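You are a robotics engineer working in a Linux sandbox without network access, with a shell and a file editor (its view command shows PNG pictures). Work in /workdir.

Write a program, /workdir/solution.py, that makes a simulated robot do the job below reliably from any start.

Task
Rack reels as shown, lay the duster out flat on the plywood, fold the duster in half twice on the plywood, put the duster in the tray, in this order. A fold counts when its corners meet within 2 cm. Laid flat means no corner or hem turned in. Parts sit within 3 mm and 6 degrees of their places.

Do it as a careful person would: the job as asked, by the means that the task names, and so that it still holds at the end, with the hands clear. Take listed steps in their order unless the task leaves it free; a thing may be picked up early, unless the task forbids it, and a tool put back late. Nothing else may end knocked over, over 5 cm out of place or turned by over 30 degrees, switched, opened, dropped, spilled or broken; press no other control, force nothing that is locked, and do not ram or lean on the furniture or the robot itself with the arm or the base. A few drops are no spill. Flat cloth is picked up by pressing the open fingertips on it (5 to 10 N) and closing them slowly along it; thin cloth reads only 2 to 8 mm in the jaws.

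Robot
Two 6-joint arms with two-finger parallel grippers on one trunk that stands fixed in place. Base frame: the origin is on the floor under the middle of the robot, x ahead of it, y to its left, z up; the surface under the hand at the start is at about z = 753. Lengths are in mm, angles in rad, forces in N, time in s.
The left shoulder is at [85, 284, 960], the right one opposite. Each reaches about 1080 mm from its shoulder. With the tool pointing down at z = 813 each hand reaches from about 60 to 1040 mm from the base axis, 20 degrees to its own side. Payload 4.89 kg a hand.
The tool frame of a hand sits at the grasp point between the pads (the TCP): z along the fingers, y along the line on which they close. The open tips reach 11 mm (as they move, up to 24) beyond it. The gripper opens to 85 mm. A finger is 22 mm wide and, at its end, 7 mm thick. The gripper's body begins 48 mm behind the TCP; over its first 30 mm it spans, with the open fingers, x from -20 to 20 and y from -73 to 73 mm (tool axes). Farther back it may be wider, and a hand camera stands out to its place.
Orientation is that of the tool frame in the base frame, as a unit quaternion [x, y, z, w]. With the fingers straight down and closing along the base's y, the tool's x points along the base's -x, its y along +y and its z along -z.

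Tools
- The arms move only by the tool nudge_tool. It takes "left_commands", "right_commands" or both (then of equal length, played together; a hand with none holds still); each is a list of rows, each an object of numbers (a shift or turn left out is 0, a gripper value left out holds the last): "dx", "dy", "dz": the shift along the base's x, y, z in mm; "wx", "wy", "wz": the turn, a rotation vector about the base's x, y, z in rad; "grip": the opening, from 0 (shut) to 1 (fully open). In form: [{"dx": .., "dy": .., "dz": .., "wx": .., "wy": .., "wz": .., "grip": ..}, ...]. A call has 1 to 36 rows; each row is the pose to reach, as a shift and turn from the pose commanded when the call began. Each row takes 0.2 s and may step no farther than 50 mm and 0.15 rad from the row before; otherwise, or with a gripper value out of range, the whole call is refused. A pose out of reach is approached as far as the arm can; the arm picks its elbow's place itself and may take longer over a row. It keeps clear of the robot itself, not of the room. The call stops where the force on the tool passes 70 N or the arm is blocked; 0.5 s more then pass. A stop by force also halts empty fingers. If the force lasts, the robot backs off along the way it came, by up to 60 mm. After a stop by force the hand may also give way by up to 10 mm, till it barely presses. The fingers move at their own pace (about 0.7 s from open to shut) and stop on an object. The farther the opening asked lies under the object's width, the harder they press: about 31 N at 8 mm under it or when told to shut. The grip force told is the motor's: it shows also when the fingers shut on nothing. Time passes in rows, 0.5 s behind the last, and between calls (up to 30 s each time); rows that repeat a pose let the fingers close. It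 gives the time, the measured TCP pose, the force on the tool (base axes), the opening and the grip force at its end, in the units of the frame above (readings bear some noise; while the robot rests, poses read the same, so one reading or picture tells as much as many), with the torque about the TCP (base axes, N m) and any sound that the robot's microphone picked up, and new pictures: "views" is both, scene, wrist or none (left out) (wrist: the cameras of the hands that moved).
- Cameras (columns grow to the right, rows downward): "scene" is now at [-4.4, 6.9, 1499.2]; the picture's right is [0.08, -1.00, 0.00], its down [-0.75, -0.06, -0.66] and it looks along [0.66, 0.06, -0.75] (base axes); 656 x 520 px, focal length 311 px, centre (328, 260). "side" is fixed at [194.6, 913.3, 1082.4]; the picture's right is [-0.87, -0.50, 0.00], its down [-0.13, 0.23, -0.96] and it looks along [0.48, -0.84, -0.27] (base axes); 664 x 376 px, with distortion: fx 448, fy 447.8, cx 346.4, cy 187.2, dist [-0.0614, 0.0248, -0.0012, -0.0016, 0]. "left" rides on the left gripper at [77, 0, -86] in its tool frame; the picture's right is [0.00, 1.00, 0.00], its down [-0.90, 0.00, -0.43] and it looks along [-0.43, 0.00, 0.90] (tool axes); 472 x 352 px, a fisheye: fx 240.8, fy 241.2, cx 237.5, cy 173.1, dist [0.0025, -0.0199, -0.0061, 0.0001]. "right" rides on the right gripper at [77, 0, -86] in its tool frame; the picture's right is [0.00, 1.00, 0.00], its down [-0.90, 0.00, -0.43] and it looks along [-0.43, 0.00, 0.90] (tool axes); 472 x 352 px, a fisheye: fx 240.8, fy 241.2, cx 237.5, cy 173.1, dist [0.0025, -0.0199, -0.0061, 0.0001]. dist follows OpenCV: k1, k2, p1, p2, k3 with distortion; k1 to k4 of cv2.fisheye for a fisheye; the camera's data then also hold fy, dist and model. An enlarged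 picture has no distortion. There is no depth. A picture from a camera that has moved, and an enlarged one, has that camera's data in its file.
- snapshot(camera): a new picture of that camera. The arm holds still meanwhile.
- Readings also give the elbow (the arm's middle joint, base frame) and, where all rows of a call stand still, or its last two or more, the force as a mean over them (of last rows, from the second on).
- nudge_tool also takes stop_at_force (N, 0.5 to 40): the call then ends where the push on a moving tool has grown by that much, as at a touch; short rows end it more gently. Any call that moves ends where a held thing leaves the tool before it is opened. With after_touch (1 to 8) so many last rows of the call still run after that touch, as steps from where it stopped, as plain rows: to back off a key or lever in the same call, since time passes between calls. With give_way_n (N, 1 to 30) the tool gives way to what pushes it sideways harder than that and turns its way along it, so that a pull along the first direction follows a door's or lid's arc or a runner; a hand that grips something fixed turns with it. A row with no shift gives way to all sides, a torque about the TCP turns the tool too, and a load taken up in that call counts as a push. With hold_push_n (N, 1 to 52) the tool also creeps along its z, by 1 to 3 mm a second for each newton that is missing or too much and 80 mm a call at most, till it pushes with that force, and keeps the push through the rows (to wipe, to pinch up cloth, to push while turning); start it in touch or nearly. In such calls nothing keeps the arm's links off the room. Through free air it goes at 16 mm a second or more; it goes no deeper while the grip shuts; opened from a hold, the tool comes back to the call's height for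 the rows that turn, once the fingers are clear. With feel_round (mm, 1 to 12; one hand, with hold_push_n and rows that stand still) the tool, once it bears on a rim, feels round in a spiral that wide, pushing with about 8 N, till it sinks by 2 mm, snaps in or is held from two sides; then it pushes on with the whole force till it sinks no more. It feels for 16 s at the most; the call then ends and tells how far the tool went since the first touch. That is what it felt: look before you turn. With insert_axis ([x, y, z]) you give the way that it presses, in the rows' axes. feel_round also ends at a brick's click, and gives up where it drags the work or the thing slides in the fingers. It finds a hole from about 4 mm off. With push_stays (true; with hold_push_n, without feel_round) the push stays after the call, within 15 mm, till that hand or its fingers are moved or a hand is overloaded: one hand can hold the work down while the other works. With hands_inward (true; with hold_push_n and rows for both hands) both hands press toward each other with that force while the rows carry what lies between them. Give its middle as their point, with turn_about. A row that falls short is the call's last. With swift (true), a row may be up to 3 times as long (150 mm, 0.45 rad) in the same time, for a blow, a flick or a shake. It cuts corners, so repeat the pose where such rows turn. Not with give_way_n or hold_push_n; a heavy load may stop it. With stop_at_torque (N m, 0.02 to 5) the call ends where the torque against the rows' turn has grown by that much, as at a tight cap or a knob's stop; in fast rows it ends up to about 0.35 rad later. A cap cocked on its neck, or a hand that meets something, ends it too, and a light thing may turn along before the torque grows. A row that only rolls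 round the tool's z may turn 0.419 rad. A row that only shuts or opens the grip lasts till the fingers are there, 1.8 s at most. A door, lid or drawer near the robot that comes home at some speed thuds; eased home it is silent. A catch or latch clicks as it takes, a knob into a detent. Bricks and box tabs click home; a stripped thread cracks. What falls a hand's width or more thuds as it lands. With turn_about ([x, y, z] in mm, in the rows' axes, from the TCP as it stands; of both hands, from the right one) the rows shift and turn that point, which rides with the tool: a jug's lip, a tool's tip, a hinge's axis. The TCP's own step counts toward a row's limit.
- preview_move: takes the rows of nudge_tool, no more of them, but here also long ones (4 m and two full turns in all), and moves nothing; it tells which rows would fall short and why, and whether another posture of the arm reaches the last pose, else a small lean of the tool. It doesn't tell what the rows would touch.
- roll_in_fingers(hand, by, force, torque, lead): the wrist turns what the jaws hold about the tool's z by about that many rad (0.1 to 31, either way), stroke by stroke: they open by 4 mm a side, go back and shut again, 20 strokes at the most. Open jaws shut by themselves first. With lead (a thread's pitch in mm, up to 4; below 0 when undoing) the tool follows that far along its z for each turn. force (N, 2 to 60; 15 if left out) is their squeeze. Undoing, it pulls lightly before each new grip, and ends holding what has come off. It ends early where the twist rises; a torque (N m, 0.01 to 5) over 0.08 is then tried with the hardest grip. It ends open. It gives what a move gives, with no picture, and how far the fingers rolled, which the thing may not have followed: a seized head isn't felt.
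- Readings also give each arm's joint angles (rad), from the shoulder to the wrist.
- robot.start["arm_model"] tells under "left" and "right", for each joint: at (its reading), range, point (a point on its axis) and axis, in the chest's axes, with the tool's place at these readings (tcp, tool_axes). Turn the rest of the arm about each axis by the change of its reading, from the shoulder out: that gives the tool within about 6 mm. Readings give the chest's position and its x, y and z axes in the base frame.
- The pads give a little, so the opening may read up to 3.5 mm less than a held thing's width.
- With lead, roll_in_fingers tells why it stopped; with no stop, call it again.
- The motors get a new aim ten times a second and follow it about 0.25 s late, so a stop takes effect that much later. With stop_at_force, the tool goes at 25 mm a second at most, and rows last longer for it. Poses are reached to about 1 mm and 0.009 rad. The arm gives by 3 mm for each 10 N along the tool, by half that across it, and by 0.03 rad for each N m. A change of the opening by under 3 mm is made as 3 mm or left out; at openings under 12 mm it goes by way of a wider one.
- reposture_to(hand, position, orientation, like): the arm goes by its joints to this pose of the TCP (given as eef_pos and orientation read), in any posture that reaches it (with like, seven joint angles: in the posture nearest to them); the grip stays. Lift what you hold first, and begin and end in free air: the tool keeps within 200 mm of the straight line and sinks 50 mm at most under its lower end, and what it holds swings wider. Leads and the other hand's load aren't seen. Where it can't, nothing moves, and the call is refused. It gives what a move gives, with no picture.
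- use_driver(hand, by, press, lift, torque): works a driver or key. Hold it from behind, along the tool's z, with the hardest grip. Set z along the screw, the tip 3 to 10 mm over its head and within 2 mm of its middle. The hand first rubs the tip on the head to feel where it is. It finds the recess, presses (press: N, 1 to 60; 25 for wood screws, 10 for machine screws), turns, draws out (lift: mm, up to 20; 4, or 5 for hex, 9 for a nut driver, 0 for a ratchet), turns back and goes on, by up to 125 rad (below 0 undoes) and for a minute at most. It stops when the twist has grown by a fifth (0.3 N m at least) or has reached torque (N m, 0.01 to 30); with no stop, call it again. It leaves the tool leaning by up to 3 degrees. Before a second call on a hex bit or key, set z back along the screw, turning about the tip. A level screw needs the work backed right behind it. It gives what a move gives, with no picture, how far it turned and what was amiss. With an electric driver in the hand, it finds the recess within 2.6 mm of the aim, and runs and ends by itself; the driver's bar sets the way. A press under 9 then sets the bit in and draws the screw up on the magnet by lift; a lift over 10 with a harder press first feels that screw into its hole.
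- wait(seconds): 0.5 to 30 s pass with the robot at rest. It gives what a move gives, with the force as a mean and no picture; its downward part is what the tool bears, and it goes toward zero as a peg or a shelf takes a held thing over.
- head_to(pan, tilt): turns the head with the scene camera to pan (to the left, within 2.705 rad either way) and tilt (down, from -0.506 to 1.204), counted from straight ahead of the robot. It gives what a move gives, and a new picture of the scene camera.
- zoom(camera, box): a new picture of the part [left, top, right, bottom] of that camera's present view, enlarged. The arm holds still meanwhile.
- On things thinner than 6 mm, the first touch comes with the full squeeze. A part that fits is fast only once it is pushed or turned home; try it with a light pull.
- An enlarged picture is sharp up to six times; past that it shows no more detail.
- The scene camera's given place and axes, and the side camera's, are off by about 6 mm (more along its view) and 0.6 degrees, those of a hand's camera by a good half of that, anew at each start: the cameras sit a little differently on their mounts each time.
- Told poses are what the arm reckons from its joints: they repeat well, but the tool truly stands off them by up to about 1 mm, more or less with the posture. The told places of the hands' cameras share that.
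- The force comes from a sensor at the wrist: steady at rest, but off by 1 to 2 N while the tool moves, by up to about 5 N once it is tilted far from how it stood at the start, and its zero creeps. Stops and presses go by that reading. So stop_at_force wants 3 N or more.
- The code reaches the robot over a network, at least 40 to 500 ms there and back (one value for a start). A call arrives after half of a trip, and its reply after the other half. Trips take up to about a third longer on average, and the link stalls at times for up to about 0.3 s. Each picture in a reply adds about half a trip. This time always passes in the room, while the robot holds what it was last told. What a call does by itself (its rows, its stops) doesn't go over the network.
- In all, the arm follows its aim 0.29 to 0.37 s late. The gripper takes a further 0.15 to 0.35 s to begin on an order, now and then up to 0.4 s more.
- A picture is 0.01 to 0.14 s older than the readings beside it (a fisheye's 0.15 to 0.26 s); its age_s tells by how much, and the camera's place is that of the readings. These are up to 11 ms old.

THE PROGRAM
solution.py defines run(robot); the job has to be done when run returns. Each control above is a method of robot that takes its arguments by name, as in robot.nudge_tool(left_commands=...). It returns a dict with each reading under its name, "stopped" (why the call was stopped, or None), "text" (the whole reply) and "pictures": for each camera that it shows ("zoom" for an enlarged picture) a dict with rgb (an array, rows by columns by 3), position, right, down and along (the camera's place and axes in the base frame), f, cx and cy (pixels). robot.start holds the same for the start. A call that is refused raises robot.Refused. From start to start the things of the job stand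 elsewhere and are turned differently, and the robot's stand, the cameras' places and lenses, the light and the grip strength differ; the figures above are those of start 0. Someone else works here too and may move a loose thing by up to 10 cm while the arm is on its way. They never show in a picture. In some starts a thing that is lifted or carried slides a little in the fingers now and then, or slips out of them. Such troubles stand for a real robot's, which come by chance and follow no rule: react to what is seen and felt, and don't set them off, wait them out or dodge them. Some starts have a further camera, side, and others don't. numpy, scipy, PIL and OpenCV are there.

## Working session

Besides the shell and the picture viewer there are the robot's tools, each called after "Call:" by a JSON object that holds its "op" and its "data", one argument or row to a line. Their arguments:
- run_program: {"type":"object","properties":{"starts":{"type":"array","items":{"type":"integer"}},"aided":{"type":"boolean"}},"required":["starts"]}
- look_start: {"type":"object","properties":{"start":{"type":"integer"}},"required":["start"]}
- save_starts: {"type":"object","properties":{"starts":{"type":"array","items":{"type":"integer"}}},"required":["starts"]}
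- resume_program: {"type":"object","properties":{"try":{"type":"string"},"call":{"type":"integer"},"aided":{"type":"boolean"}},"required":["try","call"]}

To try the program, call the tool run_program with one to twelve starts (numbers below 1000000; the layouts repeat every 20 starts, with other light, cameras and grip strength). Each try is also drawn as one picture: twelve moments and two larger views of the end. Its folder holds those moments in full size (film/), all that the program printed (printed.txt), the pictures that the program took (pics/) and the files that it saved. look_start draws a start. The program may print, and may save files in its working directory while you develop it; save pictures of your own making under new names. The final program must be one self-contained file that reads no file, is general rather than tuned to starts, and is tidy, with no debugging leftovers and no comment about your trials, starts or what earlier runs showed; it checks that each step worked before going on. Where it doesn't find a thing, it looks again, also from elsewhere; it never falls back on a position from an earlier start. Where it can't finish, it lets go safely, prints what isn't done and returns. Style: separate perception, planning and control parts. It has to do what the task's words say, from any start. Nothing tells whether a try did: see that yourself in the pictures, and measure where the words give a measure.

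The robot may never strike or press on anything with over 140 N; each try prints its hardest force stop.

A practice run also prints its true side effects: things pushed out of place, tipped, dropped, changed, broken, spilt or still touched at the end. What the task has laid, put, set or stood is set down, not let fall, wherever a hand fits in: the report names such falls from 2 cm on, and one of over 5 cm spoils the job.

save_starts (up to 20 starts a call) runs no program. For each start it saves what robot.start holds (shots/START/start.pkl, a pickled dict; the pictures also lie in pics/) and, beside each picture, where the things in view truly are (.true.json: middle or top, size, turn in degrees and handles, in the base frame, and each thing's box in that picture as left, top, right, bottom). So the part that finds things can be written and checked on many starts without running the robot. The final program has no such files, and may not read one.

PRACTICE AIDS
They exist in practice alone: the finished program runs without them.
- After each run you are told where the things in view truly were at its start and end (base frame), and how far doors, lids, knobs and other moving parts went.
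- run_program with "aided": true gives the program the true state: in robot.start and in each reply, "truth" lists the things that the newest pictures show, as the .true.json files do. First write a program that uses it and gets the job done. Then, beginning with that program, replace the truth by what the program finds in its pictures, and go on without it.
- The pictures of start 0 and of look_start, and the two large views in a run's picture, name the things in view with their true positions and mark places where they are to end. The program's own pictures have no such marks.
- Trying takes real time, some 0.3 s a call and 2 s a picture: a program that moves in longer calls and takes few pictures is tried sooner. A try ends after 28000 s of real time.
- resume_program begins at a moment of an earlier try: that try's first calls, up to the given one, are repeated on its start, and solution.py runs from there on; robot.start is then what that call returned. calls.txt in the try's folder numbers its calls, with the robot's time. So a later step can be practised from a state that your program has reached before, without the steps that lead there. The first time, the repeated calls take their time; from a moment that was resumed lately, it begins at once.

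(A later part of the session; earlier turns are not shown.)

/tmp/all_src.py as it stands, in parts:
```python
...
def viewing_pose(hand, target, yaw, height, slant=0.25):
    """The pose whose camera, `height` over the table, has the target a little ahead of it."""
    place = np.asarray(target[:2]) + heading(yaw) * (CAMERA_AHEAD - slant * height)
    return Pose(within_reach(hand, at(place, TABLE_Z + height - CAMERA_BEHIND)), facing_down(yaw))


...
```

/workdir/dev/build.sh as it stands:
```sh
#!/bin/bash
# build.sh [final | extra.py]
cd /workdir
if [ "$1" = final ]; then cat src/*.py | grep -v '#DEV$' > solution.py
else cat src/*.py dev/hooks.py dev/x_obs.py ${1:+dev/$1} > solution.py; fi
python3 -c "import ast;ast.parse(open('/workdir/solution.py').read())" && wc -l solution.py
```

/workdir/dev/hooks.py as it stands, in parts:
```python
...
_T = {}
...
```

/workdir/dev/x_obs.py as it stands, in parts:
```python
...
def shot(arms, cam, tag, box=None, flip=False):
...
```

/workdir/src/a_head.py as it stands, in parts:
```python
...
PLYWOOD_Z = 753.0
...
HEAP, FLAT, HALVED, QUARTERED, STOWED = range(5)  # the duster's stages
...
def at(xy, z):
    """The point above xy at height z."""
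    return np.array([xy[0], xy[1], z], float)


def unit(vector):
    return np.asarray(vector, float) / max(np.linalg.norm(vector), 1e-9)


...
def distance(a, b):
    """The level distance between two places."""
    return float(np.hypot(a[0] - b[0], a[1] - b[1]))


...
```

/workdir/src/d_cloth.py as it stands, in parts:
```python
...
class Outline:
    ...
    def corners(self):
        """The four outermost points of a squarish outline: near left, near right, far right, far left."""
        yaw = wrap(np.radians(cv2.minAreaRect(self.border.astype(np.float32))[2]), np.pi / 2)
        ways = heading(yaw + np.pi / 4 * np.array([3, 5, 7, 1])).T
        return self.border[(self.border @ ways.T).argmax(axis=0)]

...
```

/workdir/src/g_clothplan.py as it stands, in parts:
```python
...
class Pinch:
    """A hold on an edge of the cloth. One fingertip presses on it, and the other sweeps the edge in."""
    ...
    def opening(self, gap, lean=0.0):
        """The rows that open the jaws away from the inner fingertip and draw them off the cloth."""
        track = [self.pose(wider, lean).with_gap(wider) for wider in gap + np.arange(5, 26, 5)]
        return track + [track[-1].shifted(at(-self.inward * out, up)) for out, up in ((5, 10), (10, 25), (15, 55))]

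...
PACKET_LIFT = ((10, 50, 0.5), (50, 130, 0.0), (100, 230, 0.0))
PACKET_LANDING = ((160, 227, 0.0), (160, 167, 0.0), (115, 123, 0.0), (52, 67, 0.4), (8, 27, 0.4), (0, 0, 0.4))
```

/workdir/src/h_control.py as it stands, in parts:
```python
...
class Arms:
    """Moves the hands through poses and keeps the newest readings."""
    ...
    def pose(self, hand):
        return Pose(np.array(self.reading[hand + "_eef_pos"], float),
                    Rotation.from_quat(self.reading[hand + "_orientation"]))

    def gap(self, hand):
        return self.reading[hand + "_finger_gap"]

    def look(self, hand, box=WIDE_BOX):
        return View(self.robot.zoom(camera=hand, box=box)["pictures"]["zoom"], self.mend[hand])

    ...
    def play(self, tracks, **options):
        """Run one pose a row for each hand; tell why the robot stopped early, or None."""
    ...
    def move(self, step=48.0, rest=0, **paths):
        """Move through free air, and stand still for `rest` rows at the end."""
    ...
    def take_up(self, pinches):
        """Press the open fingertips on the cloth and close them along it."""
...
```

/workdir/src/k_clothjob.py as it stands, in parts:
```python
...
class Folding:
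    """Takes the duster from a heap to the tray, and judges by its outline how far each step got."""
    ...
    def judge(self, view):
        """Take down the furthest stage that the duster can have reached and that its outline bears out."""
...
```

Call:
{"op": "run_program", "data": {
  "starts": [3,4,5,9,10,11,16,18],
  "aided": true
}}

```text
start 3: the program ran to its end; ended at 143 s after 60 calls; force stops 0; side effects: none; picture: runs/025_start3/film.png
truly, at the start (base frame, mm): reel rack middle [793.0, 406.0, 795.0], turned -85.0 degrees; large red reel middle [680.0, 416.0, 762.0], turned -90.0 degrees; large green reel middle [680.0, 336.0, 762.0], turned -110.0 degrees; large blue reel middle [694.0, 508.0, 762.0], turned -13.0 degrees; medium red reel middle [494.0, 351.0, 762.0], turned -160.0 degrees; medium green reel middle [560.0, 564.0, 762.0], turned 139.0 degrees; medium blue reel middle [588.0, 357.0, 762.0], turned 129.0 degrees; small red reel middle [476.0, 527.0, 762.0], turned -122.0 degrees; small green reel middle [506.0, 456.0, 762.0], turned -148.0 degrees; small blue reel middle [569.0, 488.0, 762.0], turned -174.0 degrees; duster middle [689.0, 13.0, 770.0], its own corners [[655.0, 57.0, 756.0], [635.0, -48.0, 756.0], [733.0, -119.0, 757.0], [728.0, 149.0, 757.0]], 37% lying open; plywood top [655.0, 40.0, 753.0], turned -90.0 degrees; tray top [569.0, -343.0, 754.0], turned -88.0 degrees; tray middle [569.0, -343.0, 765.0], turned -88.0 degrees
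truly, at the end (base frame, mm): reel rack middle [793.0, 406.0, 795.0], turned -85.0 degrees; large red reel middle [680.0, 416.0, 762.0], turned -90.0 degrees; large green reel middle [680.0, 336.0, 762.0], turned -110.0 degrees; large blue reel middle [694.0, 508.0, 762.0], turned -13.0 degrees; medium red reel middle [494.0, 351.0, 762.0], turned -160.0 degrees; medium green reel middle [560.0, 564.0, 762.0], turned 139.0 degrees; medium blue reel middle [588.0, 357.0, 762.0], turned 129.0 degrees; small red reel middle [476.0, 527.0, 762.0], turned -122.0 degrees; small green reel middle [506.0, 456.0, 762.0], turned -148.0 degrees; small blue reel middle [569.0, 488.0, 762.0], turned -174.0 degrees; duster middle [573.0, -334.0, 766.0], its own corners [[502.0, -412.0, 775.0], [495.0, -400.0, 757.0], [504.0, -416.0, 758.0], [507.0, -419.0, 770.0]], 27% lying open; plywood top [655.0, 40.0, 753.0], turned -90.0 degrees; tray top [569.0, -343.0, 754.0], turned -88.0 degrees; tray middle [569.0, -343.0, 765.0], turned -88.0 degrees; plug middle [716.0, -445.0, 768.0], turned 67.0 degrees; wire coil middle [779.0, -448.0, 800.0], turned -83.0 degrees

start 4: the program ran to its end; ended at 165 s after 59 calls; force stops 0; side effects: none; picture: runs/025_start4/film.png
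truly, at the start (base frame, mm): reel rack middle [755.0, 445.0, 795.0], turned -90.0 degrees; large red reel middle [606.0, 436.0, 762.0], turned 66.0 degrees; large green reel middle [855.0, 474.0, 762.0], turned -68.0 degrees; large blue reel middle [650.0, 568.0, 762.0], turned -104.0 degrees; medium red reel middle [604.0, 357.0, 762.0], turned -105.0 degrees; medium green reel middle [569.0, 532.0, 762.0], turned -92.0 degrees; medium blue reel middle [501.0, 456.0, 762.0], turned -111.0 degrees; small red reel middle [576.0, 594.0, 762.0], turned -161.0 degrees; small green reel middle [491.0, 350.0, 762.0], turned -130.0 degrees; small blue reel middle [513.0, 576.0, 762.0], turned 89.0 degrees; duster middle [703.0, 48.0, 771.0], its own corners [[658.0, 71.0, 756.0], [674.0, -30.0, 756.0], [806.0, -53.0, 756.0], [679.0, 180.0, 757.0]], 37% lying open; plywood top [655.0, 90.0, 753.0], turned -90.0 degrees; tray top [566.0, -268.0, 754.0], turned -90.0 degrees; tray middle [566.0, -268.0, 765.0], turned -90.0 degrees
truly, at the end (base frame, mm): reel rack middle [755.0, 445.0, 795.0], turned -90.0 degrees; large red reel middle [606.0, 436.0, 762.0], turned 66.0 degrees; large green reel middle [855.0, 474.0, 762.0], turned -68.0 degrees; large blue reel middle [650.0, 568.0, 762.0], turned -104.0 degrees; medium red reel middle [604.0, 357.0, 762.0], turned -105.0 degrees; medium green reel middle [569.0, 532.0, 762.0], turned -92.0 degrees; medium blue reel middle [501.0, 456.0, 762.0], turned -111.0 degrees; small red reel middle [576.0, 594.0, 762.0], turned -161.0 degrees; small green reel middle [491.0, 350.0, 762.0], turned -130.0 degrees; small blue reel middle [513.0, 576.0, 762.0], turned 89.0 degrees; duster middle [571.0, -258.0, 767.0],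 its own corners [[495.0, -329.0, 772.0], [512.0, -328.0, 757.0], [502.0, -342.0, 757.0], [503.0, -342.0, 764.0]], 26% lying open; plywood top [655.0, 90.0, 753.0], turned -90.0 degrees; tray top [566.0, -268.0, 754.0], turned -90.0 degrees; tray middle [566.0, -268.0, 765.0], turned -90.0 degrees; plug middle [716.0, -395.0, 768.0], turned 67.0 degrees; wire coil middle [778.0, -398.0, 800.0], turned -83.0 degrees

start 5: the program ran to its end; ended at 144 s after 60 calls; force stops 0; side effects: none; picture: runs/025_start5/film.png
truly, at the start (base frame, mm): reel rack middle [753.0, 402.0, 795.0], turned -94.0 degrees; large red reel middle [641.0, 426.0, 762.0], turned -72.0 degrees; large green reel middle [620.0, 327.0, 762.0], turned -79.0 degrees; large blue reel middle [634.0, 522.0, 762.0], turned 55.0 degrees; medium red reel middle [510.0, 314.0, 762.0], turned -3.0 degrees; medium green reel middle [451.0, 465.0, 762.0], turned -84.0 degrees; medium blue reel middle [433.0, 535.0, 762.0], turned 21.0 degrees; small red reel middle [530.0, 420.0, 762.0], turned -31.0 degrees; small green reel middle [530.0, 482.0, 762.0], turned 163.0 degrees; small blue reel middle [440.0, 363.0, 762.0], turned -61.0 degrees; duster middle [650.0, 16.0, 770.0], its own corners [[617.0, 61.0, 756.0], [594.0, -44.0, 756.0], [702.0, -116.0, 757.0], [686.0, 147.0, 758.0]], 38% lying open; plywood top [605.0, 40.0, 753.0], turned -90.0 degrees; tray top [522.0, -309.0, 754.0], turned -87.0 degrees; tray middle [522.0, -309.0, 765.0], turned -87.0 degrees
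truly, at the end (base frame, mm): reel rack middle [753.0, 402.0, 795.0], turned -94.0 degrees; large red reel middle [641.0, 426.0, 762.0], turned -72.0 degrees; large green reel middle [620.0, 327.0, 762.0], turned -79.0 degrees; large blue reel middle [634.0, 522.0, 762.0], turned 55.0 degrees; medium red reel middle [510.0, 314.0, 762.0], turned -3.0 degrees; medium green reel middle [451.0, 465.0, 762.0], turned -84.0 degrees; medium blue reel middle [433.0, 535.0, 762.0], turned 21.0 degrees; small red reel middle [530.0, 420.0, 762.0], turned -31.0 degrees; small green reel middle [530.0, 482.0, 762.0], turned 163.0 degrees; small blue reel middle [440.0, 363.0, 762.0], turned -61.0 degrees; duster middle [526.0, -297.0, 767.0], its own corners [[452.0, -368.0, 773.0], [465.0, -368.0, 757.0], [458.0, -379.0, 758.0], [459.0, -381.0, 764.0]], 26% lying open; plywood top [605.0, 40.0, 753.0], turned -90.0 degrees; tray top [522.0, -309.0, 754.0], turned -87.0 degrees; tray middle [522.0, -309.0, 765.0], turned -87.0 degrees; plug middle [666.0, -445.0, 768.0], turned 67.0 degrees; wire coil middle [728.0, -448.0, 800.0], turned -83.0 degrees

start 9: the program ran to its end; ended at 144 s after 60 calls; force stops 0; side effects: none; picture: runs/025_start9/film.png
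truly, at the start (base frame, mm): reel rack middle [771.0, 270.0, 795.0], turned 99.0 degrees; large red reel middle [666.0, 289.0, 762.0], turned -89.0 degrees; large green reel middle [630.0, 215.0, 762.0], turned -85.0 degrees; large blue reel middle [665.0, 391.0, 762.0], turned -104.0 degrees; medium red reel middle [551.0, 210.0, 762.0], turned -167.0 degrees; medium green reel middle [576.0, 380.0, 762.0], turned -90.0 degrees; medium blue reel middle [474.0, 438.0, 762.0], turned -160.0 degrees; small red reel middle [543.0, 441.0, 762.0], turned 73.0 degrees; small green reel middle [598.0, 285.0, 762.0], turned -49.0 degrees; small blue reel middle [485.0, 229.0, 762.0], turned -67.0 degrees; duster middle [637.0, -82.0, 771.0], its own corners [[573.0, -51.0, 756.0], [613.0, -161.0, 756.0], [718.0, -189.0, 756.0], [599.0, 39.0, 756.0]], 34% lying open; plywood top [655.0, -60.0, 753.0], turned -90.0 degrees; tray top [578.0, -402.0, 754.0], turned -90.0 degrees; tray middle [578.0, -402.0, 765.0], turned -90.0 degrees
truly, at the end (base frame, mm): reel rack middle [771.0, 270.0, 795.0], turned 99.0 degrees; large red reel middle [666.0, 289.0, 762.0], turned -89.0 degrees; large green reel middle [630.0, 215.0, 762.0], turned -85.0 degrees; large blue reel middle [665.0, 391.0, 762.0], turned -104.0 degrees; medium red reel middle [551.0, 210.0, 762.0], turned -167.0 degrees; medium green reel middle [576.0, 380.0, 762.0], turned -90.0 degrees; medium blue reel middle [474.0, 438.0, 762.0], turned -160.0 degrees; small red reel middle [543.0, 441.0, 762.0], turned 73.0 degrees; small green reel middle [598.0, 285.0, 762.0], turned -49.0 degrees; small blue reel middle [485.0, 229.0, 762.0], turned -67.0 degrees; duster middle [585.0, -388.0, 766.0],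 its own corners [[507.0, -459.0, 773.0], [517.0, -459.0, 757.0], [518.0, -470.0, 760.0], [512.0, -468.0, 765.0]], 27% lying open; plywood top [655.0, -60.0, 753.0], turned -90.0 degrees; tray top [578.0, -402.0, 754.0], turned -90.0 degrees; tray middle [578.0, -402.0, 765.0], turned -90.0 degrees; plug middle [716.0, -545.0, 768.0], turned 67.0 degrees; wire coil middle [778.0, -548.0, 800.0], turned -83.0 degrees

start 10: the program ran to its end; ended at 159 s after 62 calls; force stops 0; side effects: none; picture: runs/025_start10/film.png
truly, at the start (base frame, mm): reel rack middle [863.0, 461.0, 795.0], turned -88.0 degrees; large red reel middle [715.0, 450.0, 762.0], turned 114.0 degrees; large green reel middle [730.0, 363.0, 762.0], turned -81.0 degrees; large blue reel middle [708.0, 530.0, 762.0], turned -90.0 degrees; medium red reel middle [640.0, 325.0, 762.0], turned 98.0 degrees; medium green reel middle [629.0, 515.0, 762.0], turned -86.0 degrees; medium blue reel middle [596.0, 403.0, 762.0], turned -126.0 degrees; small red reel middle [561.0, 504.0, 762.0], turned -135.0 degrees; small green reel middle [715.0, 596.0, 762.0], turned 148.0 degrees; small blue reel middle [506.0, 349.0, 762.0], turned -164.0 degrees; duster middle [697.0, 126.0, 770.0], its own corners [[642.0, 155.0, 756.0], [659.0, 43.0, 756.0], [787.0, 7.0, 756.0], [703.0, 269.0, 757.0]], 39% lying open; plywood top [705.0, 90.0, 753.0], turned -90.0 degrees; tray top [628.0, -252.0, 754.0], turned -90.0 degrees
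truly, at the end (base frame, mm): reel rack middle [863.0, 461.0, 795.0], turned -88.0 degrees; large red reel middle [715.0, 450.0, 762.0], turned 114.0 degrees; large green reel middle [730.0, 363.0, 762.0], turned -81.0 degrees; large blue reel middle [708.0, 530.0, 762.0], turned -90.0 degrees; medium red reel middle [640.0, 325.0, 762.0], turned 98.0 degrees; medium green reel middle [629.0, 515.0, 762.0], turned -86.0 degrees; medium blue reel middle [596.0, 403.0, 762.0], turned -126.0 degrees; small red reel middle [561.0, 504.0, 762.0], turned -135.0 degrees; small green reel middle [715.0, 596.0, 762.0], turned 148.0 degrees; small blue reel middle [506.0, 349.0, 762.0], turned -164.0 degrees; duster middle [633.0, -244.0, 767.0], its own corners [[553.0, -314.0, 772.0], [572.0, -312.0, 757.0], [564.0, -323.0, 760.0], [563.0, -325.0, 776.0]], 26% lying open; plywood top [705.0, 90.0, 753.0], turned -90.0 degrees; tray top [628.0, -252.0, 754.0], turned -90.0 degrees; tray middle [628.0, -252.0, 765.0], turned -90.0 degrees; plug middle [766.0, -395.0, 768.0], turned 67.0 degrees; wire coil middle [828.0, -398.0, 800.0], turned -83.0 degrees

start 11: the program ran to its end; ended at 153 s after 63 calls; force stops 0; side effects: none; picture: runs/025_start11/film.png
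truly, at the start (base frame, mm): reel rack middle [840.0, 302.0, 795.0], turned -104.0 degrees; large red reel middle [716.0, 294.0, 762.0], turned -59.0 degrees; large green reel middle [698.0, 204.0, 762.0], turned -101.0 degrees; large blue reel middle [719.0, 400.0, 762.0], turned 87.0 degrees; medium red reel middle [588.0, 212.0, 762.0], turned 64.0 degrees; medium green reel middle [592.0, 369.0, 762.0], turned 22.0 degrees; medium blue reel middle [624.0, 284.0, 762.0], turned -102.0 degrees; small red reel middle [523.0, 380.0, 762.0], turned -33.0 degrees; small green reel middle [651.0, 442.0, 762.0], turned 111.0 degrees; small blue reel middle [543.0, 287.0, 762.0], turned 58.0 degrees; duster middle [727.0, -50.0, 770.0], its own corners [[702.0, 0.0, 756.0], [670.0, -106.0, 758.0], [752.0, -187.0, 759.0], [799.0, 80.0, 757.0]], 39% lying open; plywood top [705.0, -60.0, 753.0], turned -90.0 degrees; tray top [628.0, -402.0, 754.0], turned -90.0 degrees; tray middle [628.0, -402.0, 765.0], turned -90.0 degrees; shard middle [858.0, -426.0, 757.0], turned 147.0 degrees
truly, at the end (base frame, mm): reel rack middle [840.0, 302.0, 795.0], turned -104.0 degrees; large red reel middle [716.0, 294.0, 762.0], turned -59.0 degrees; large green reel middle [698.0, 204.0, 762.0], turned -101.0 degrees; large blue reel middle [719.0, 400.0, 762.0], turned 87.0 degrees; medium red reel middle [588.0, 212.0, 762.0], turned 64.0 degrees; medium green reel middle [592.0, 369.0, 762.0], turned 22.0 degrees; medium blue reel middle [624.0, 284.0, 762.0], turned -102.0 degrees; small red reel middle [523.0, 380.0, 762.0], turned -33.0 degrees; small green reel middle [651.0, 442.0, 762.0], turned 111.0 degrees; small blue reel middle [543.0, 287.0, 762.0], turned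 58.0 degrees; duster middle [636.0, -391.0, 766.0], its own corners [[563.0, -463.0, 787.0], [574.0, -454.0, 768.0], [571.0, -469.0, 771.0], [567.0, -470.0, 785.0]], 27% lying open; plywood top [705.0, -60.0, 753.0], turned -90.0 degrees; tray top [628.0, -402.0, 754.0], turned -90.0 degrees; tray middle [628.0, -402.0, 765.0], turned -90.0 degrees; plug middle [766.0, -545.0, 768.0], turned 67.0 degrees; wire coil middle [828.0, -548.0, 800.0], turned -83.0 degrees

start 16: the program ran to its end; ended at 148 s after 60 calls; force stops 0; side effects: none; picture: runs/025_start16/film.png
truly, at the start (base frame, mm): reel rack middle [694.0, 244.0, 795.0], turned -91.0 degrees; large red reel middle [576.0, 286.0, 762.0], turned -9.0 degrees; large green reel middle [555.0, 159.0, 762.0], turned -86.0 degrees; large blue reel middle [593.0, 368.0, 762.0], turned 79.0 degrees; medium red reel middle [467.0, 299.0, 762.0], turned -166.0 degrees; medium green reel middle [797.0, 331.0, 762.0], turned -14.0 degrees; medium blue reel middle [788.0, 199.0, 762.0], turned -75.0 degrees; small red reel middle [519.0, 387.0, 762.0], turned -13.0 degrees; small green reel middle [427.0, 237.0, 762.0], turned 101.0 degrees; small blue reel middle [445.0, 144.0, 762.0], turned 46.0 degrees; duster middle [624.0, -72.0, 771.0], its own corners [[602.0, -22.0, 756.0], [556.0, -119.0, 756.0], [641.0, -203.0, 757.0], [672.0, 53.0, 757.0]], 35% lying open; plywood top [605.0, -110.0, 753.0], turned -90.0 degrees; tray top [528.0, -452.0, 754.0], turned -90.0 degrees; tray middle [528.0, -452.0, 765.0], turned -90.0 degrees
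truly, at the end (base frame, mm): reel rack middle [694.0, 244.0, 795.0], turned -91.0 degrees; large red reel middle [576.0, 286.0, 762.0], turned -9.0 degrees; large green reel middle [555.0, 159.0, 762.0], turned -86.0 degrees; large blue reel middle [593.0, 368.0, 762.0], turned 79.0 degrees; medium red reel middle [467.0, 299.0, 762.0], turned -166.0 degrees; medium green reel middle [797.0, 331.0, 762.0], turned -14.0 degrees; medium blue reel middle [788.0, 199.0, 762.0], turned -75.0 degrees; small red reel middle [519.0, 387.0, 762.0], turned -13.0 degrees; small green reel middle [427.0, 237.0, 762.0], turned 101.0 degrees; small blue reel middle [445.0, 144.0, 762.0], turned 46.0 degrees; duster middle [534.0, -436.0, 767.0], its own corners [[459.0, -512.0, 773.0], [468.0, -504.0, 757.0], [465.0, -516.0, 758.0], [463.0, -516.0, 764.0]], 26% lying open; plywood top [605.0, -110.0, 753.0], turned -90.0 degrees; tray top [528.0, -452.0, 754.0], turned -90.0 degrees; tray middle [528.0, -452.0, 765.0], turned -90.0 degrees; plug middle [666.0, -595.0, 768.0], turned 67.0 degrees; wire coil middle [729.0, -598.0, 800.0], turned -83.0 degrees

start 18: the program ran to its end; ended at 152 s after 60 calls; force stops 0; side effects: none; picture: runs/025_start18/film.png
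truly, at the start (base frame, mm): reel rack middle [784.0, 310.0, 795.0], turned -97.0 degrees; large red reel middle [597.0, 285.0, 762.0], turned -98.0 degrees; large green reel middle [684.0, 222.0, 762.0], turned -94.0 degrees; large blue reel middle [682.0, 379.0, 762.0], turned 51.0 degrees; medium red reel middle [515.0, 208.0, 762.0], turned -160.0 degrees; medium green reel middle [573.0, 384.0, 762.0], turned -75.0 degrees; medium blue reel middle [499.0, 295.0, 762.0], turned -135.0 degrees; small red reel middle [461.0, 414.0, 762.0], turned -177.0 degrees; small green reel middle [431.0, 301.0, 762.0], turned -174.0 degrees; small blue reel middle [429.0, 217.0, 762.0], turned 140.0 degrees; duster middle [651.0, -37.0, 771.0], its own corners [[628.0, 6.0, 756.0], [593.0, -92.0, 756.0], [674.0, -173.0, 756.0], [709.0, 91.0, 757.0]], 37% lying open; plywood top [605.0, -60.0, 753.0], turned -90.0 degrees; tray top [528.0, -402.0, 754.0], turned -90.0 degrees; tray middle [528.0, -402.0, 765.0], turned -90.0 degrees; shard middle [758.0, -426.0, 757.0], turned 147.0 degrees; shard middle [733.0, -466.0, 754.0], turned 168.0 degrees
truly, at the end (base frame, mm): reel rack middle [784.0, 310.0, 795.0], turned -97.0 degrees; large red reel middle [597.0, 285.0, 762.0], turned -98.0 degrees; large green reel middle [684.0, 222.0, 762.0], turned -94.0 degrees; large blue reel middle [682.0, 379.0, 762.0], turned 51.0 degrees; medium red reel middle [515.0, 208.0, 762.0], turned -160.0 degrees; medium green reel middle [573.0, 384.0, 762.0], turned -75.0 degrees; medium blue reel middle [499.0, 295.0, 762.0], turned -135.0 degrees; small red reel middle [461.0, 414.0, 762.0], turned -177.0 degrees; small green reel middle [431.0, 301.0, 762.0], turned -174.0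 degrees; small blue reel middle [429.0, 217.0, 762.0], turned 140.0 degrees; duster middle [526.0, -390.0, 767.0], its own corners [[450.0, -463.0, 773.0], [464.0, -460.0, 757.0], [457.0, -471.0, 758.0], [454.0, -471.0, 764.0]], 26% lying open; plywood top [605.0, -60.0, 753.0], turned -90.0 degrees; tray top [528.0, -402.0, 754.0], turned -90.0 degrees; tray middle [528.0, -402.0, 765.0], turned -90.0 degrees; plug middle [666.0, -545.0, 768.0], turned 67.0 degrees; wire coil middle [728.0, -548.0, 800.0], turned -83.0 degrees
```

```bash
cd /workdir && python3 dev/sum.py 025 | cut -c1-230 | grep -v things | sed 's/| 1 0\.3.*F c/c/'; grep -h "out of reach" runs/025_*/moves.txt | sed 's/{.*}//; s/F\[[^]]*\]//g' | cut -c1-260 | head;  grep -h "tray again" runs/025_start*/log.txt | cut -c1-200
```

```text
== 025_start3
[36.4] after step 0: open 0.37 top 805 c[0.34, 0.46, 1.57] | p[-1, 0] g[6.4, 4.0] T-1.6,
[66.6] after step 0: open 1.0 top 762 | 1 1.024 [314.5 311.9 305.2 312.9] [440.5 439.5] T | p[0, 0] g[5.5, 5.3]
[89.1] after step 1: open 0.52 top 770 miss L [-5, -14] R [9, -9] | 2 0.513 [320.2 142.7 319.9 151.3] [350.8 353.5] T | p[2] g[6.4]
[106.8] after step 2: open 0.26 top 787 [[8, -4], [7, -11], [8, -9]] MAX 13 | 3 0.256 [157.5 150.7 147.7 151.3] [217.4 211.8] T | p[1] g[8.4] | again [ 0.1 -0.6]  | landed [0.4 0.3 0.3] [0.5, 0.2, 1.8]
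[143.0] after step 3: open 0.27 top 782 [[7, -12], [12, -19], [9, -16]] MAX 22 | 4 0.273 [161. 156.7 148.3 153.5] [221.1 216.7] T
== 025_start4
[42.6] after step 0: open 0.37 top 805 c[0.34, 0.34, 2.39] | p[-1, 0] g[6.5, 4.1] T-1.3,
[78.3] after step 0: open 1.0 top 762 | 1 1.024 [315.4 310.7 308.6 313.1] [440.7 441.6] T | p[-1, 0] g[6.5, 6.5]
[102.4] after step 1: open 0.52 top 769 miss L [-1, -5] R [6, -2] | 2 0.508 [309.4 151.3 317.4 151.9] [346.4 349.8] T | p[1] g[8.8]
[123.8] after step 2: open 0.27 top 785 [[3, 12], [4, -3], [5, -3]] MAX 15 | 3 0.243 [150.1 150.1 144.4 151.5] [211.8 209.7] T | p[1] g[8.8] | again [-1.4 2.9]  | landed [-0.1 -0.6 0.3] [-0.2, -0.4, 0.4]
[164.6] after step 3: open 0.26 top 787 [[-17, -1], [-9, -14], [-10, -14]] MAX 17 | 4 0.255 [158.2 152.3 139.6 151.3] [213. 211.9] T
== 025_start5
[36.6] after step 0: open 0.38 top 806 c[0.36, 0.38, 1.66] | p[0, 0] g[4.3, 5.1] T-1.1,
[67.5] after step 0: open 0.99 top 762 | 1 1.026 [315.4 312.5 310.1 311.6] [441.4 442.2] T | p[0, 0] g[5.7, 4.1]
[89.1] after step 1: open 0.51 top 770 miss L [-3, -7] R [5, -3] | 2 0.509 [309.5 151.2 316.4 151.3] [346.8 348.3] T | p[1] g[8.1]
[107.2] after step 2: open 0.26 top 785 [[2, 11], [3, -3], [3, -3]] MAX 14 | 3 0.244 [154.3 144.2 146.1 150.6] [211.1 209.6] T | p[1] g[8.4] | again [-10.6 0.6]  | landed [ 0.1 -0.2 0.4] [-0.3, 0.4, 0.8]
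[143.7] after step 3: open 0.26 top 787 [[-13, 0], [-6, -13], [-7, -11]] MAX 15 | 4 0.263 [160.8 148.6 141.4 155.5] [213.4 214.8] T
== 025_start9
[35.7] after step 0: open 0.34 top 811 c[0.32, 0.77, 3.41] | p[1, -1] g[6.5, 5.7] T-0.9,
[65.2] after step 0: open 0.99 top 762 | 1 1.022 [315.4 311.2 308.4 310.1] [438.1 442.3] T | p[0, 0] g[5.7, 6.5]
[87.0] after step 1: open 0.52 top 769 miss L [-3, -8] R [5, -4] | 2 0.510 [310.1 151.1 316.4 153. ] [347.9 348.6] T | p[2] g[8.9]
[107.6] after step 2: open 0.26 top 784 [[0, 11], [-1, -1], [5, -4]] MAX 16 | 3 0.243 [151.3 147.3 145.9 153. ] [210.6 211.8] T | p[1] g[8.9] | again [-4.5 -1.5]  | landed [-0.2 0.6 0.8] [0.4, 0.7, 1.2]
[144.1] after step 3: open 0.27 top 784 [[-10, 0], [-5, -9], [1, -11]] MAX 16 | 4 0.272 [160.5 157.9 150.6 157.4] [221.1 221.7] T
== 025_start10
[38.5] after step 0: open 0.39 top 806 c[0.3, 0.41, 1.44] | p[-1, 0] g[6.4, 4.0] T-1.7,
[75.2] after step 0: open 0.98 top 762 | 1 1.019 [316.1 311.7 310.6 308.5] [441.5 440.2] T | p[-1, 0] g[6.4, 6.0]
[99.7] after step 1: open 0.52 top 772 miss L [1, -7] R [6, 0] | 2 0.511 [308.7 151.7 316. 150.8] [347.7 346.5] T | p[1] g[8.5]
[118.7] after step 2: open 0.26 top 787 [[2, 10], [8, -2], [5, 0]] MAX 13 | 3 0.250 [148.4 152.5 142.1 153.7] [212.7 209.3] T | p[1] g[8.8] | again [-0.8 2.2]  | landed [0. 0.2 0. ] [1.3, 0.3, 2.8]
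[158.5] after step 3: open 0.26 top 789 [[-19, -2], [-9, -13], [-8, -11]] MAX 19 | 4 0.272 [152.1 159.3 148.7 157.6] [218.3 218.6] T
== 025_start11
[36.3] after step 0: open 0.39 top 805 c[0.42, 0.47, 1.82] | p[0, -1] g[6.3, 6.9] T-0.2,
[68.6] after step 0: open 1.0 top 763 | 1 1.028 [314.6 313.5 307.8 312.3] [439.6 442.9] T | p[0, 0] g[5.9, 5.3]
[91.5] after step 1: open 0.54 top 770 miss L [-2, -9] R [10, -4] | 2 0.511 [308.2 153.6 318.4 152.2] [350.3 346.8] T | p[1] g[7.3]
[114.2] after step 2: open 0.27 top 785 [[1, 7], [0, -4], [8, -4]] MAX 13 | 3 0.250 [151.7 150.8 145.8 153.4] [213.4 212. ] T | p[1] g[7.9] | again [-2.2 -0.8]  | landed [ 0.4 0.3 -0.1] [0.7, 1.3, 3.5]
[153.0] after step 3: open 0.27 top 788 [[-11, -9], [-7, -16], [-3, -15]] MAX 17 | 4 0.264 [158.2 151. 150.1 155.4] [218.3 216.3] T
== 025_start16
[36.7] after step 0: open 0.35 top 809 c[0.36, 0.45, 2.53] | p[0, 0] g[6.5, 4.3] T-1.5,
[66.8] after step 0: open 1.0 top 762 | 1 1.027 [315.3 313.4 306.4 311.8] [440.3 441.4] T | p[0, 0] g[4.3, 5.7]
[88.0] after step 1: open 0.52 top 769 miss L [-4, -11] R [10, -7] | 2 0.516 [308.3 154.9 319.9 153.1] [351.4 348.1] T | p[2] g[7.6]
[109.8] after step 2: open 0.26 top 786 [[3, 3], [1, -5], [9, -7]] MAX 12 | 3 0.249 [152.3 150.7 147.5 152.4] [214.6 211.7] T | p[1] g[8.9] | again [-6. -3.]  | landed [-0.2 0.1 -0.1] [-0.2, 0.1, 2.5]
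[147.3] after step 3: open 0.26 top 785 [[-9, -8], [-5, -12], [-3, -12]] MAX 13 | 4 0.275 [158.1 158.9 149.6 159.9] [223.2 219.8] T
== 025_start18
[37.5] after step 0: open 0.37 top 805 c[0.37, 0.38, 2.42] | p[0, -1] g[4.0, 4.0] T-1.8,
[68.7] after step 0: open 1.0 top 761 | 1 1.031 [315.8 312.6 310.4 311.4] [441.7 442.3] T | p[0, 0] g[6.0, 6.0]
[91.9] after step 1: open 0.51 top 770 miss L [-2, -8] R [6, -5] | 2 0.511 [309.7 151. 318.2 152.4] [348.8 348.4] T | p[2] g[7.5]
[116.1] after step 2: open 0.26 top 785 [[3, 6], [2, -5], [5, -5]] MAX 11 | 3 0.251 [151.8 150.5 143.6 152.5] [212.8 210.3] T | p[1] g[8.5] | again [-6.8 4.5]  | landed [-0. 0.2 0.1] [0.2, -0.5, -0.8]
[151.8] after step 3: open 0.26 top 789 [[-14, -3], [-10, -11], [-7, -11]] MAX 15 | 4 0.268 [159.8 155. 147.6 157.9] [220.1 218.3] T
[145.2] tray again [-0.8  2.2] ([[698, -175, 1029], [698, -182, 999], [700, -184, 1004], [705, -183, 1030]], 1030.0, 0.12)
[141.5] tray again [-2.2 -0.8] ([[702, -325, 1030], [703, -329, 1000], [709, -335, 1004], [706, -331, 1017]], 1030.0, 0.11)
[135.5] tray again [-6. -3.] ([[600, -373, 1030], [596, -373, 1001], [604, -381, 1003], [600, -377, 1011]], 1030.0, 0.12)
[139.9] tray again [-6.8  4.5] ([[592, -324, 1029], [589, -326, 999], [594, -332, 1002], [593, -330, 1008]], 1029.0, 0.11)
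[131.4] tray again [ 0.1 -0.6] ([[639, -264, 1030], [629, -261, 1001], [637, -268, 1002], [642, -272, 1020]], 1030.0, 0.12)
[151.1] tray again [-1.4  2.9] ([[635, -192, 1026], [635, -198, 1001], [638, -202, 1004], [638, -201, 1011]], 1026.0, 0.12)
[132.3] tray again [-10.6   0.6] ([[586, -225, 1027], [586, -231, 1000], [589, -234, 1003], [589, -234, 1010]], 1027.0, 0.11)
[132.7] tray again [-4.5 -1.5] ([[649, -320, 1028], [650, -327, 1000], [654, -332, 1003], [650, -327, 1010]], 1028.0, 0.11)
```

```bash
cd /workdir && grep -n zoom runs/025_start3/calls.txt | tail -4; grep -n zoom runs/025_start4/calls.txt | tail -4; cat > dev/carry_tpl.py <<'E'
V = dict(kind="diag", inner=44, span=56, scoop=14, rz=17, rlean=0.4, off=22, opening="std")
V.update(@@)
def _dev(robot):
    arms = Arms(robot)
    f = Folding(arms, None)
    C0 = np.array(_T["duster"]["own_corners"]); f.place = np.array(_T["duster"]["centre"][:2]); f.stage = HALVED
    f.board = f.place + [60, 60]
    f.judge(arms.look("left"))
    C = f.outline.corners(); nl, nr, fr, fl = C
    if V["kind"] == "diag":
        inward = unit(fl - nr); tip = nr + inward * V["inner"]; side = 1
    elif V["kind"] == "right":
        inward = unit(nl - nr); tip = nr + inward * V["inner"] + unit(fr - nr) * V["off"]; side = 1
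    else:
        inward = unit(fr - nr); tip = nr + inward * V["inner"] + unit(nl - nr) * V["off"]; side = 1
    pinch = Pinch(at(tip, PLYWOOD_Z + 14), inward, side, V["span"], (6.0, 20.0), V["scoop"])
    def rep(tag):
        arms.look("right"); K = np.array(_T["duster"]["own_corners"]); D = (K - K[1])[[0, 3, 2]]
        print(tag, D.astype(int).tolist(), "max %.0f" % max(distance(a, b) for a in K for b in K), "top", _T["duster"]["top_z"], "gap", arms.gap("right"))
    print(V); rep("before")
    for k in range(V.get("n", 2)):
        arms.take_up({"right": pinch}); gap = arms.gap("right")
        hold = replace(pinch, tip=at(pinch.tip, PLYWOOD_Z + V["rz"]))
        way = unit(C.mean(axis=0) - tip)
        def path(points): return [hold.pose(gap, lean, at(way * a, up)) for a, up, lean in points]
        arms.move(step=25, rest=2, right=path(PACKET_LIFT) + path(PACKET_LANDING[:1])); rep("hang")
        landing = path([(a, max(up - V["rz"] + 17, 0), lean and V["rlean"]) for a, up, lean in PACKET_LANDING])
        arms.move(step=20, right=landing)
        arms.play({"right": hold.opening(gap, V["rlean"])})
        arms.move(right=[viewing_pose("right", C.mean(axis=0), 0, 250)]); rep("after")
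        shot(arms, "right", str(k))
E
cat > dev/v.sh <<'E'
#!/bin/bash
cd /workdir; sed "s/@@/$2/" dev/$1 > dev/x_v.py; dev/build.sh x_v.py
E
chmod +x dev/v.sh; dev/v.sh carry_tpl.py "rz=40"
```

```text
35:35 89.1 s zoom
44:44 106.8 s zoom
48:48 113.8 s zoom
60:60 143.0 s zoom
35:35 102.8 s zoom
44:44 124.3 s zoom
48:48 133.2 s zoom
59:59 164.9 s zoom
1381 solution.py
```

Call:
{"op": "resume_program", "data": {
  "try": "025_start4",
  "call": 44,
  "aided": true
}}

```text
start 4: the program ran to its end; ended at 184 s after 24 calls; force stops 0; side effects: none; picture: runs/026_start4/film.png
truly, at the start (base frame, mm): reel rack middle [755.0, 445.0, 795.0], turned -90.0 degrees; large red reel middle [606.0, 436.0, 762.0], turned 66.0 degrees; large green reel middle [855.0, 474.0, 762.0], turned -68.0 degrees; large blue reel middle [650.0, 568.0, 762.0], turned -104.0 degrees; medium red reel middle [604.0, 357.0, 762.0], turned -105.0 degrees; medium green reel middle [569.0, 532.0, 762.0], turned -92.0 degrees; medium blue reel middle [501.0, 456.0, 762.0], turned -111.0 degrees; small red reel middle [576.0, 594.0, 762.0], turned -161.0 degrees; small green reel middle [491.0, 350.0, 762.0], turned -130.0 degrees; small blue reel middle [513.0, 576.0, 762.0], turned 89.0 degrees; duster middle [703.0, 48.0, 771.0], its own corners [[658.0, 71.0, 756.0], [674.0, -30.0, 756.0], [806.0, -53.0, 756.0], [679.0, 180.0, 757.0]], 37% lying open; plywood top [655.0, 90.0, 753.0], turned -90.0 degrees; tray top [566.0, -268.0, 754.0], turned -90.0 degrees; tray middle [566.0, -268.0, 765.0], turned -90.0 degrees
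truly, at the end (base frame, mm): reel rack middle [755.0, 445.0, 795.0], turned -90.0 degrees; large red reel middle [606.0, 436.0, 762.0], turned 66.0 degrees; large green reel middle [855.0, 474.0, 762.0], turned -68.0 degrees; large blue reel middle [650.0, 568.0, 762.0], turned -104.0 degrees; medium red reel middle [604.0, 357.0, 762.0], turned -105.0 degrees; medium green reel middle [569.0, 532.0, 762.0], turned -92.0 degrees; medium blue reel middle [501.0, 456.0, 762.0], turned -111.0 degrees; small red reel middle [576.0, 594.0, 762.0], turned -161.0 degrees; small green reel middle [491.0, 350.0, 762.0], turned -130.0 degrees; small blue reel middle [513.0, 576.0, 762.0], turned 89.0 degrees; duster middle [555.0, -19.0, 765.0], its own corners [[482.0, -90.0, 775.0], [483.0, -90.0, 756.0], [483.0, -104.0, 757.0], [486.0, -104.0, 770.0]], 26% lying open; plywood top [655.0, 90.0, 753.0], turned -90.0 degrees; tray top [566.0, -268.0, 754.0], turned -90.0 degrees; tray middle [566.0, -268.0, 765.0], turned -90.0 degrees; shard middle [808.0, -276.0, 757.0], turned 147.0 degrees; shard middle [783.0, -316.0, 754.0], turned 168.0 degrees
{'kind': 'diag', 'inner': 44, 'span': 56, 'scoop': 14, 'rz': 40, 'rlean': 0.4, 'off': 22, 'opening': 'std'}
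before [[3, 12, 16], [4, -3, 11], [5, -3, 5]] max 15 top 785.0 gap 85.3
hang [[-1, 8, 21], [5, -4, 15], [4, -4, 5]] max 13 top 1043.0 gap 8.2
after [[-7, 4, 18], [-3, -10, 12], [-4, -12, 4]] max 16 top 788.0 gap 34.0
hang [[2, 7, 31], [6, -3, 37], [5, -4, 5]] max 11 top 1054.0 gap 9.2
after [[-1, 0, 19], [3, -14, 14], [0, -14, 1]] max 15 top 780.0 gap 34.3
```

```bash
cd /workdir && dev/v.sh carry_tpl.py "kind='right', inner=32, span=46, scoop=12, rz=30, off=24"
```

```text
1381 solution.py
```

Call:
{"op": "resume_program", "data": {
  "try": "025_start4",
  "call": 44,
  "aided": true
}}

```text
start 4: the program ran to its end; ended at 182 s after 25 calls; force stops 0; side effects: none; picture: runs/027_start4/film.png
truly, at the start (base frame, mm): reel rack middle [755.0, 445.0, 795.0], turned -90.0 degrees; large red reel middle [606.0, 436.0, 762.0], turned 66.0 degrees; large green reel middle [855.0, 474.0, 762.0], turned -68.0 degrees; large blue reel middle [650.0, 568.0, 762.0], turned -104.0 degrees; medium red reel middle [604.0, 357.0, 762.0], turned -105.0 degrees; medium green reel middle [569.0, 532.0, 762.0], turned -92.0 degrees; medium blue reel middle [501.0, 456.0, 762.0], turned -111.0 degrees; small red reel middle [576.0, 594.0, 762.0], turned -161.0 degrees; small green reel middle [491.0, 350.0, 762.0], turned -130.0 degrees; small blue reel middle [513.0, 576.0, 762.0], turned 89.0 degrees; duster middle [703.0, 48.0, 771.0], its own corners [[658.0, 71.0, 756.0], [674.0, -30.0, 756.0], [806.0, -53.0, 756.0], [679.0, 180.0, 757.0]], 37% lying open; plywood top [655.0, 90.0, 753.0], turned -90.0 degrees; tray top [566.0, -268.0, 754.0], turned -90.0 degrees; tray middle [566.0, -268.0, 765.0], turned -90.0 degrees
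truly, at the end (base frame, mm): reel rack middle [755.0, 445.0, 795.0], turned -90.0 degrees; large red reel middle [606.0, 436.0, 762.0], turned 66.0 degrees; large green reel middle [855.0, 474.0, 762.0], turned -68.0 degrees; large blue reel middle [650.0, 568.0, 762.0], turned -104.0 degrees; medium red reel middle [604.0, 357.0, 762.0], turned -105.0 degrees; medium green reel middle [569.0, 532.0, 762.0], turned -92.0 degrees; medium blue reel middle [501.0, 456.0, 762.0], turned -111.0 degrees; small red reel middle [576.0, 594.0, 762.0], turned -161.0 degrees; small green reel middle [491.0, 350.0, 762.0], turned -130.0 degrees; small blue reel middle [513.0, 576.0, 762.0], turned 89.0 degrees; duster middle [564.0, -38.0, 770.0], its own corners [[477.0, -81.0, 784.0], [464.0, -75.0, 759.0], [478.0, -91.0, 756.0], [479.0, -95.0, 779.0]], 24% lying open; plywood top [655.0, 90.0, 753.0], turned -90.0 degrees; tray top [566.0, -268.0, 754.0], turned -90.0 degrees; tray middle [566.0, -268.0, 765.0], turned -90.0 degrees; shard middle [808.0, -276.0, 757.0], turned 147.0 degrees; shard middle [783.0, -316.0, 754.0], turned 168.0 degrees
{'kind': 'right', 'inner': 32, 'span': 46, 'scoop': 12, 'rz': 30, 'rlean': 0.4, 'off': 24, 'opening': 'std'}
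before [[3, 12, 16], [4, -3, 11], [5, -3, 5]] max 15 top 785.0 gap 85.3
hang [[0, 16, 21], [3, 13, 35], [3, 7, 13]] max 16 top 1039.0 gap 9.9
after [[9, 14, 20], [13, -3, 18], [12, -8, 9]] max 22 top 784.0 gap 36.0
hang [[9, 27, 21], [13, 18, 32], [13, 8, 4]] max 28 top 1038.0 gap 12.9
after [[13, -6, 25], [15, -20, 20], [14, -16, -3]] max 25 top 795.0 gap 40.5
```

```bash
cd /workdir && dev/v.sh carry_tpl.py "inner=34, span=48, scoop=14, rz=30, rlean=0.0"
```

```text
1381 solution.py
```

Call:
{"op": "resume_program", "data": {
  "try": "025_start4",
  "call": 44,
  "aided": true
}}

```text
start 4: the program ran to its end; ended at 183 s after 24 calls; force stops 0; side effects: none; picture: runs/028_start4/film.png
truly, at the start (base frame, mm): reel rack middle [755.0, 445.0, 795.0], turned -90.0 degrees; large red reel middle [606.0, 436.0, 762.0], turned 66.0 degrees; large green reel middle [855.0, 474.0, 762.0], turned -68.0 degrees; large blue reel middle [650.0, 568.0, 762.0], turned -104.0 degrees; medium red reel middle [604.0, 357.0, 762.0], turned -105.0 degrees; medium green reel middle [569.0, 532.0, 762.0], turned -92.0 degrees; medium blue reel middle [501.0, 456.0, 762.0], turned -111.0 degrees; small red reel middle [576.0, 594.0, 762.0], turned -161.0 degrees; small green reel middle [491.0, 350.0, 762.0], turned -130.0 degrees; small blue reel middle [513.0, 576.0, 762.0], turned 89.0 degrees; duster middle [703.0, 48.0, 771.0], its own corners [[658.0, 71.0, 756.0], [674.0, -30.0, 756.0], [806.0, -53.0, 756.0], [679.0, 180.0, 757.0]], 37% lying open; plywood top [655.0, 90.0, 753.0], turned -90.0 degrees; tray top [566.0, -268.0, 754.0], turned -90.0 degrees; tray middle [566.0, -268.0, 765.0], turned -90.0 degrees
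truly, at the end (base frame, mm): reel rack middle [755.0, 445.0, 795.0], turned -90.0 degrees; large red reel middle [606.0, 436.0, 762.0], turned 66.0 degrees; large green reel middle [855.0, 474.0, 762.0], turned -68.0 degrees; large blue reel middle [650.0, 568.0, 762.0], turned -104.0 degrees; medium red reel middle [604.0, 357.0, 762.0], turned -105.0 degrees; medium green reel middle [569.0, 532.0, 762.0], turned -92.0 degrees; medium blue reel middle [501.0, 456.0, 762.0], turned -111.0 degrees; small red reel middle [576.0, 594.0, 762.0], turned -161.0 degrees; small green reel middle [491.0, 350.0, 762.0], turned -130.0 degrees; small blue reel middle [513.0, 576.0, 762.0], turned 89.0 degrees; duster middle [546.0, -28.0, 765.0], its own corners [[474.0, -94.0, 776.0], [468.0, -101.0, 756.0], [471.0, -111.0, 758.0], [478.0, -109.0, 773.0]], 27% lying open; plywood top [655.0, 90.0, 753.0], turned -90.0 degrees; tray top [566.0, -268.0, 754.0], turned -90.0 degrees; tray middle [566.0, -268.0, 765.0], turned -90.0 degrees; shard middle [808.0, -276.0, 757.0], turned 147.0 degrees; shard middle [783.0, -316.0, 754.0], turned 168.0 degrees
{'kind': 'diag', 'inner': 34, 'span': 48, 'scoop': 14, 'rz': 30, 'rlean': 0.0, 'off': 22, 'opening': 'std'}
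before [[3, 12, 16], [4, -3, 11], [5, -3, 5]] max 15 top 785.0 gap 85.3
hang [[1, 6, 14], [4, -2, 18], [4, -4, 9]] max 10 top 1029.0 gap 8.2
after [[1, 10, 19], [4, -4, 17], [-1, -7, 7]] max 17 top 788.0 gap 34.0
hang [[2, 5, 29], [6, -5, 33], [2, -4, -1]] max 11 top 1040.0 gap 9.9
after [[6, 7, 20], [10, -8, 17], [3, -10, 2]] max 17 top 783.0 gap 36.4
```

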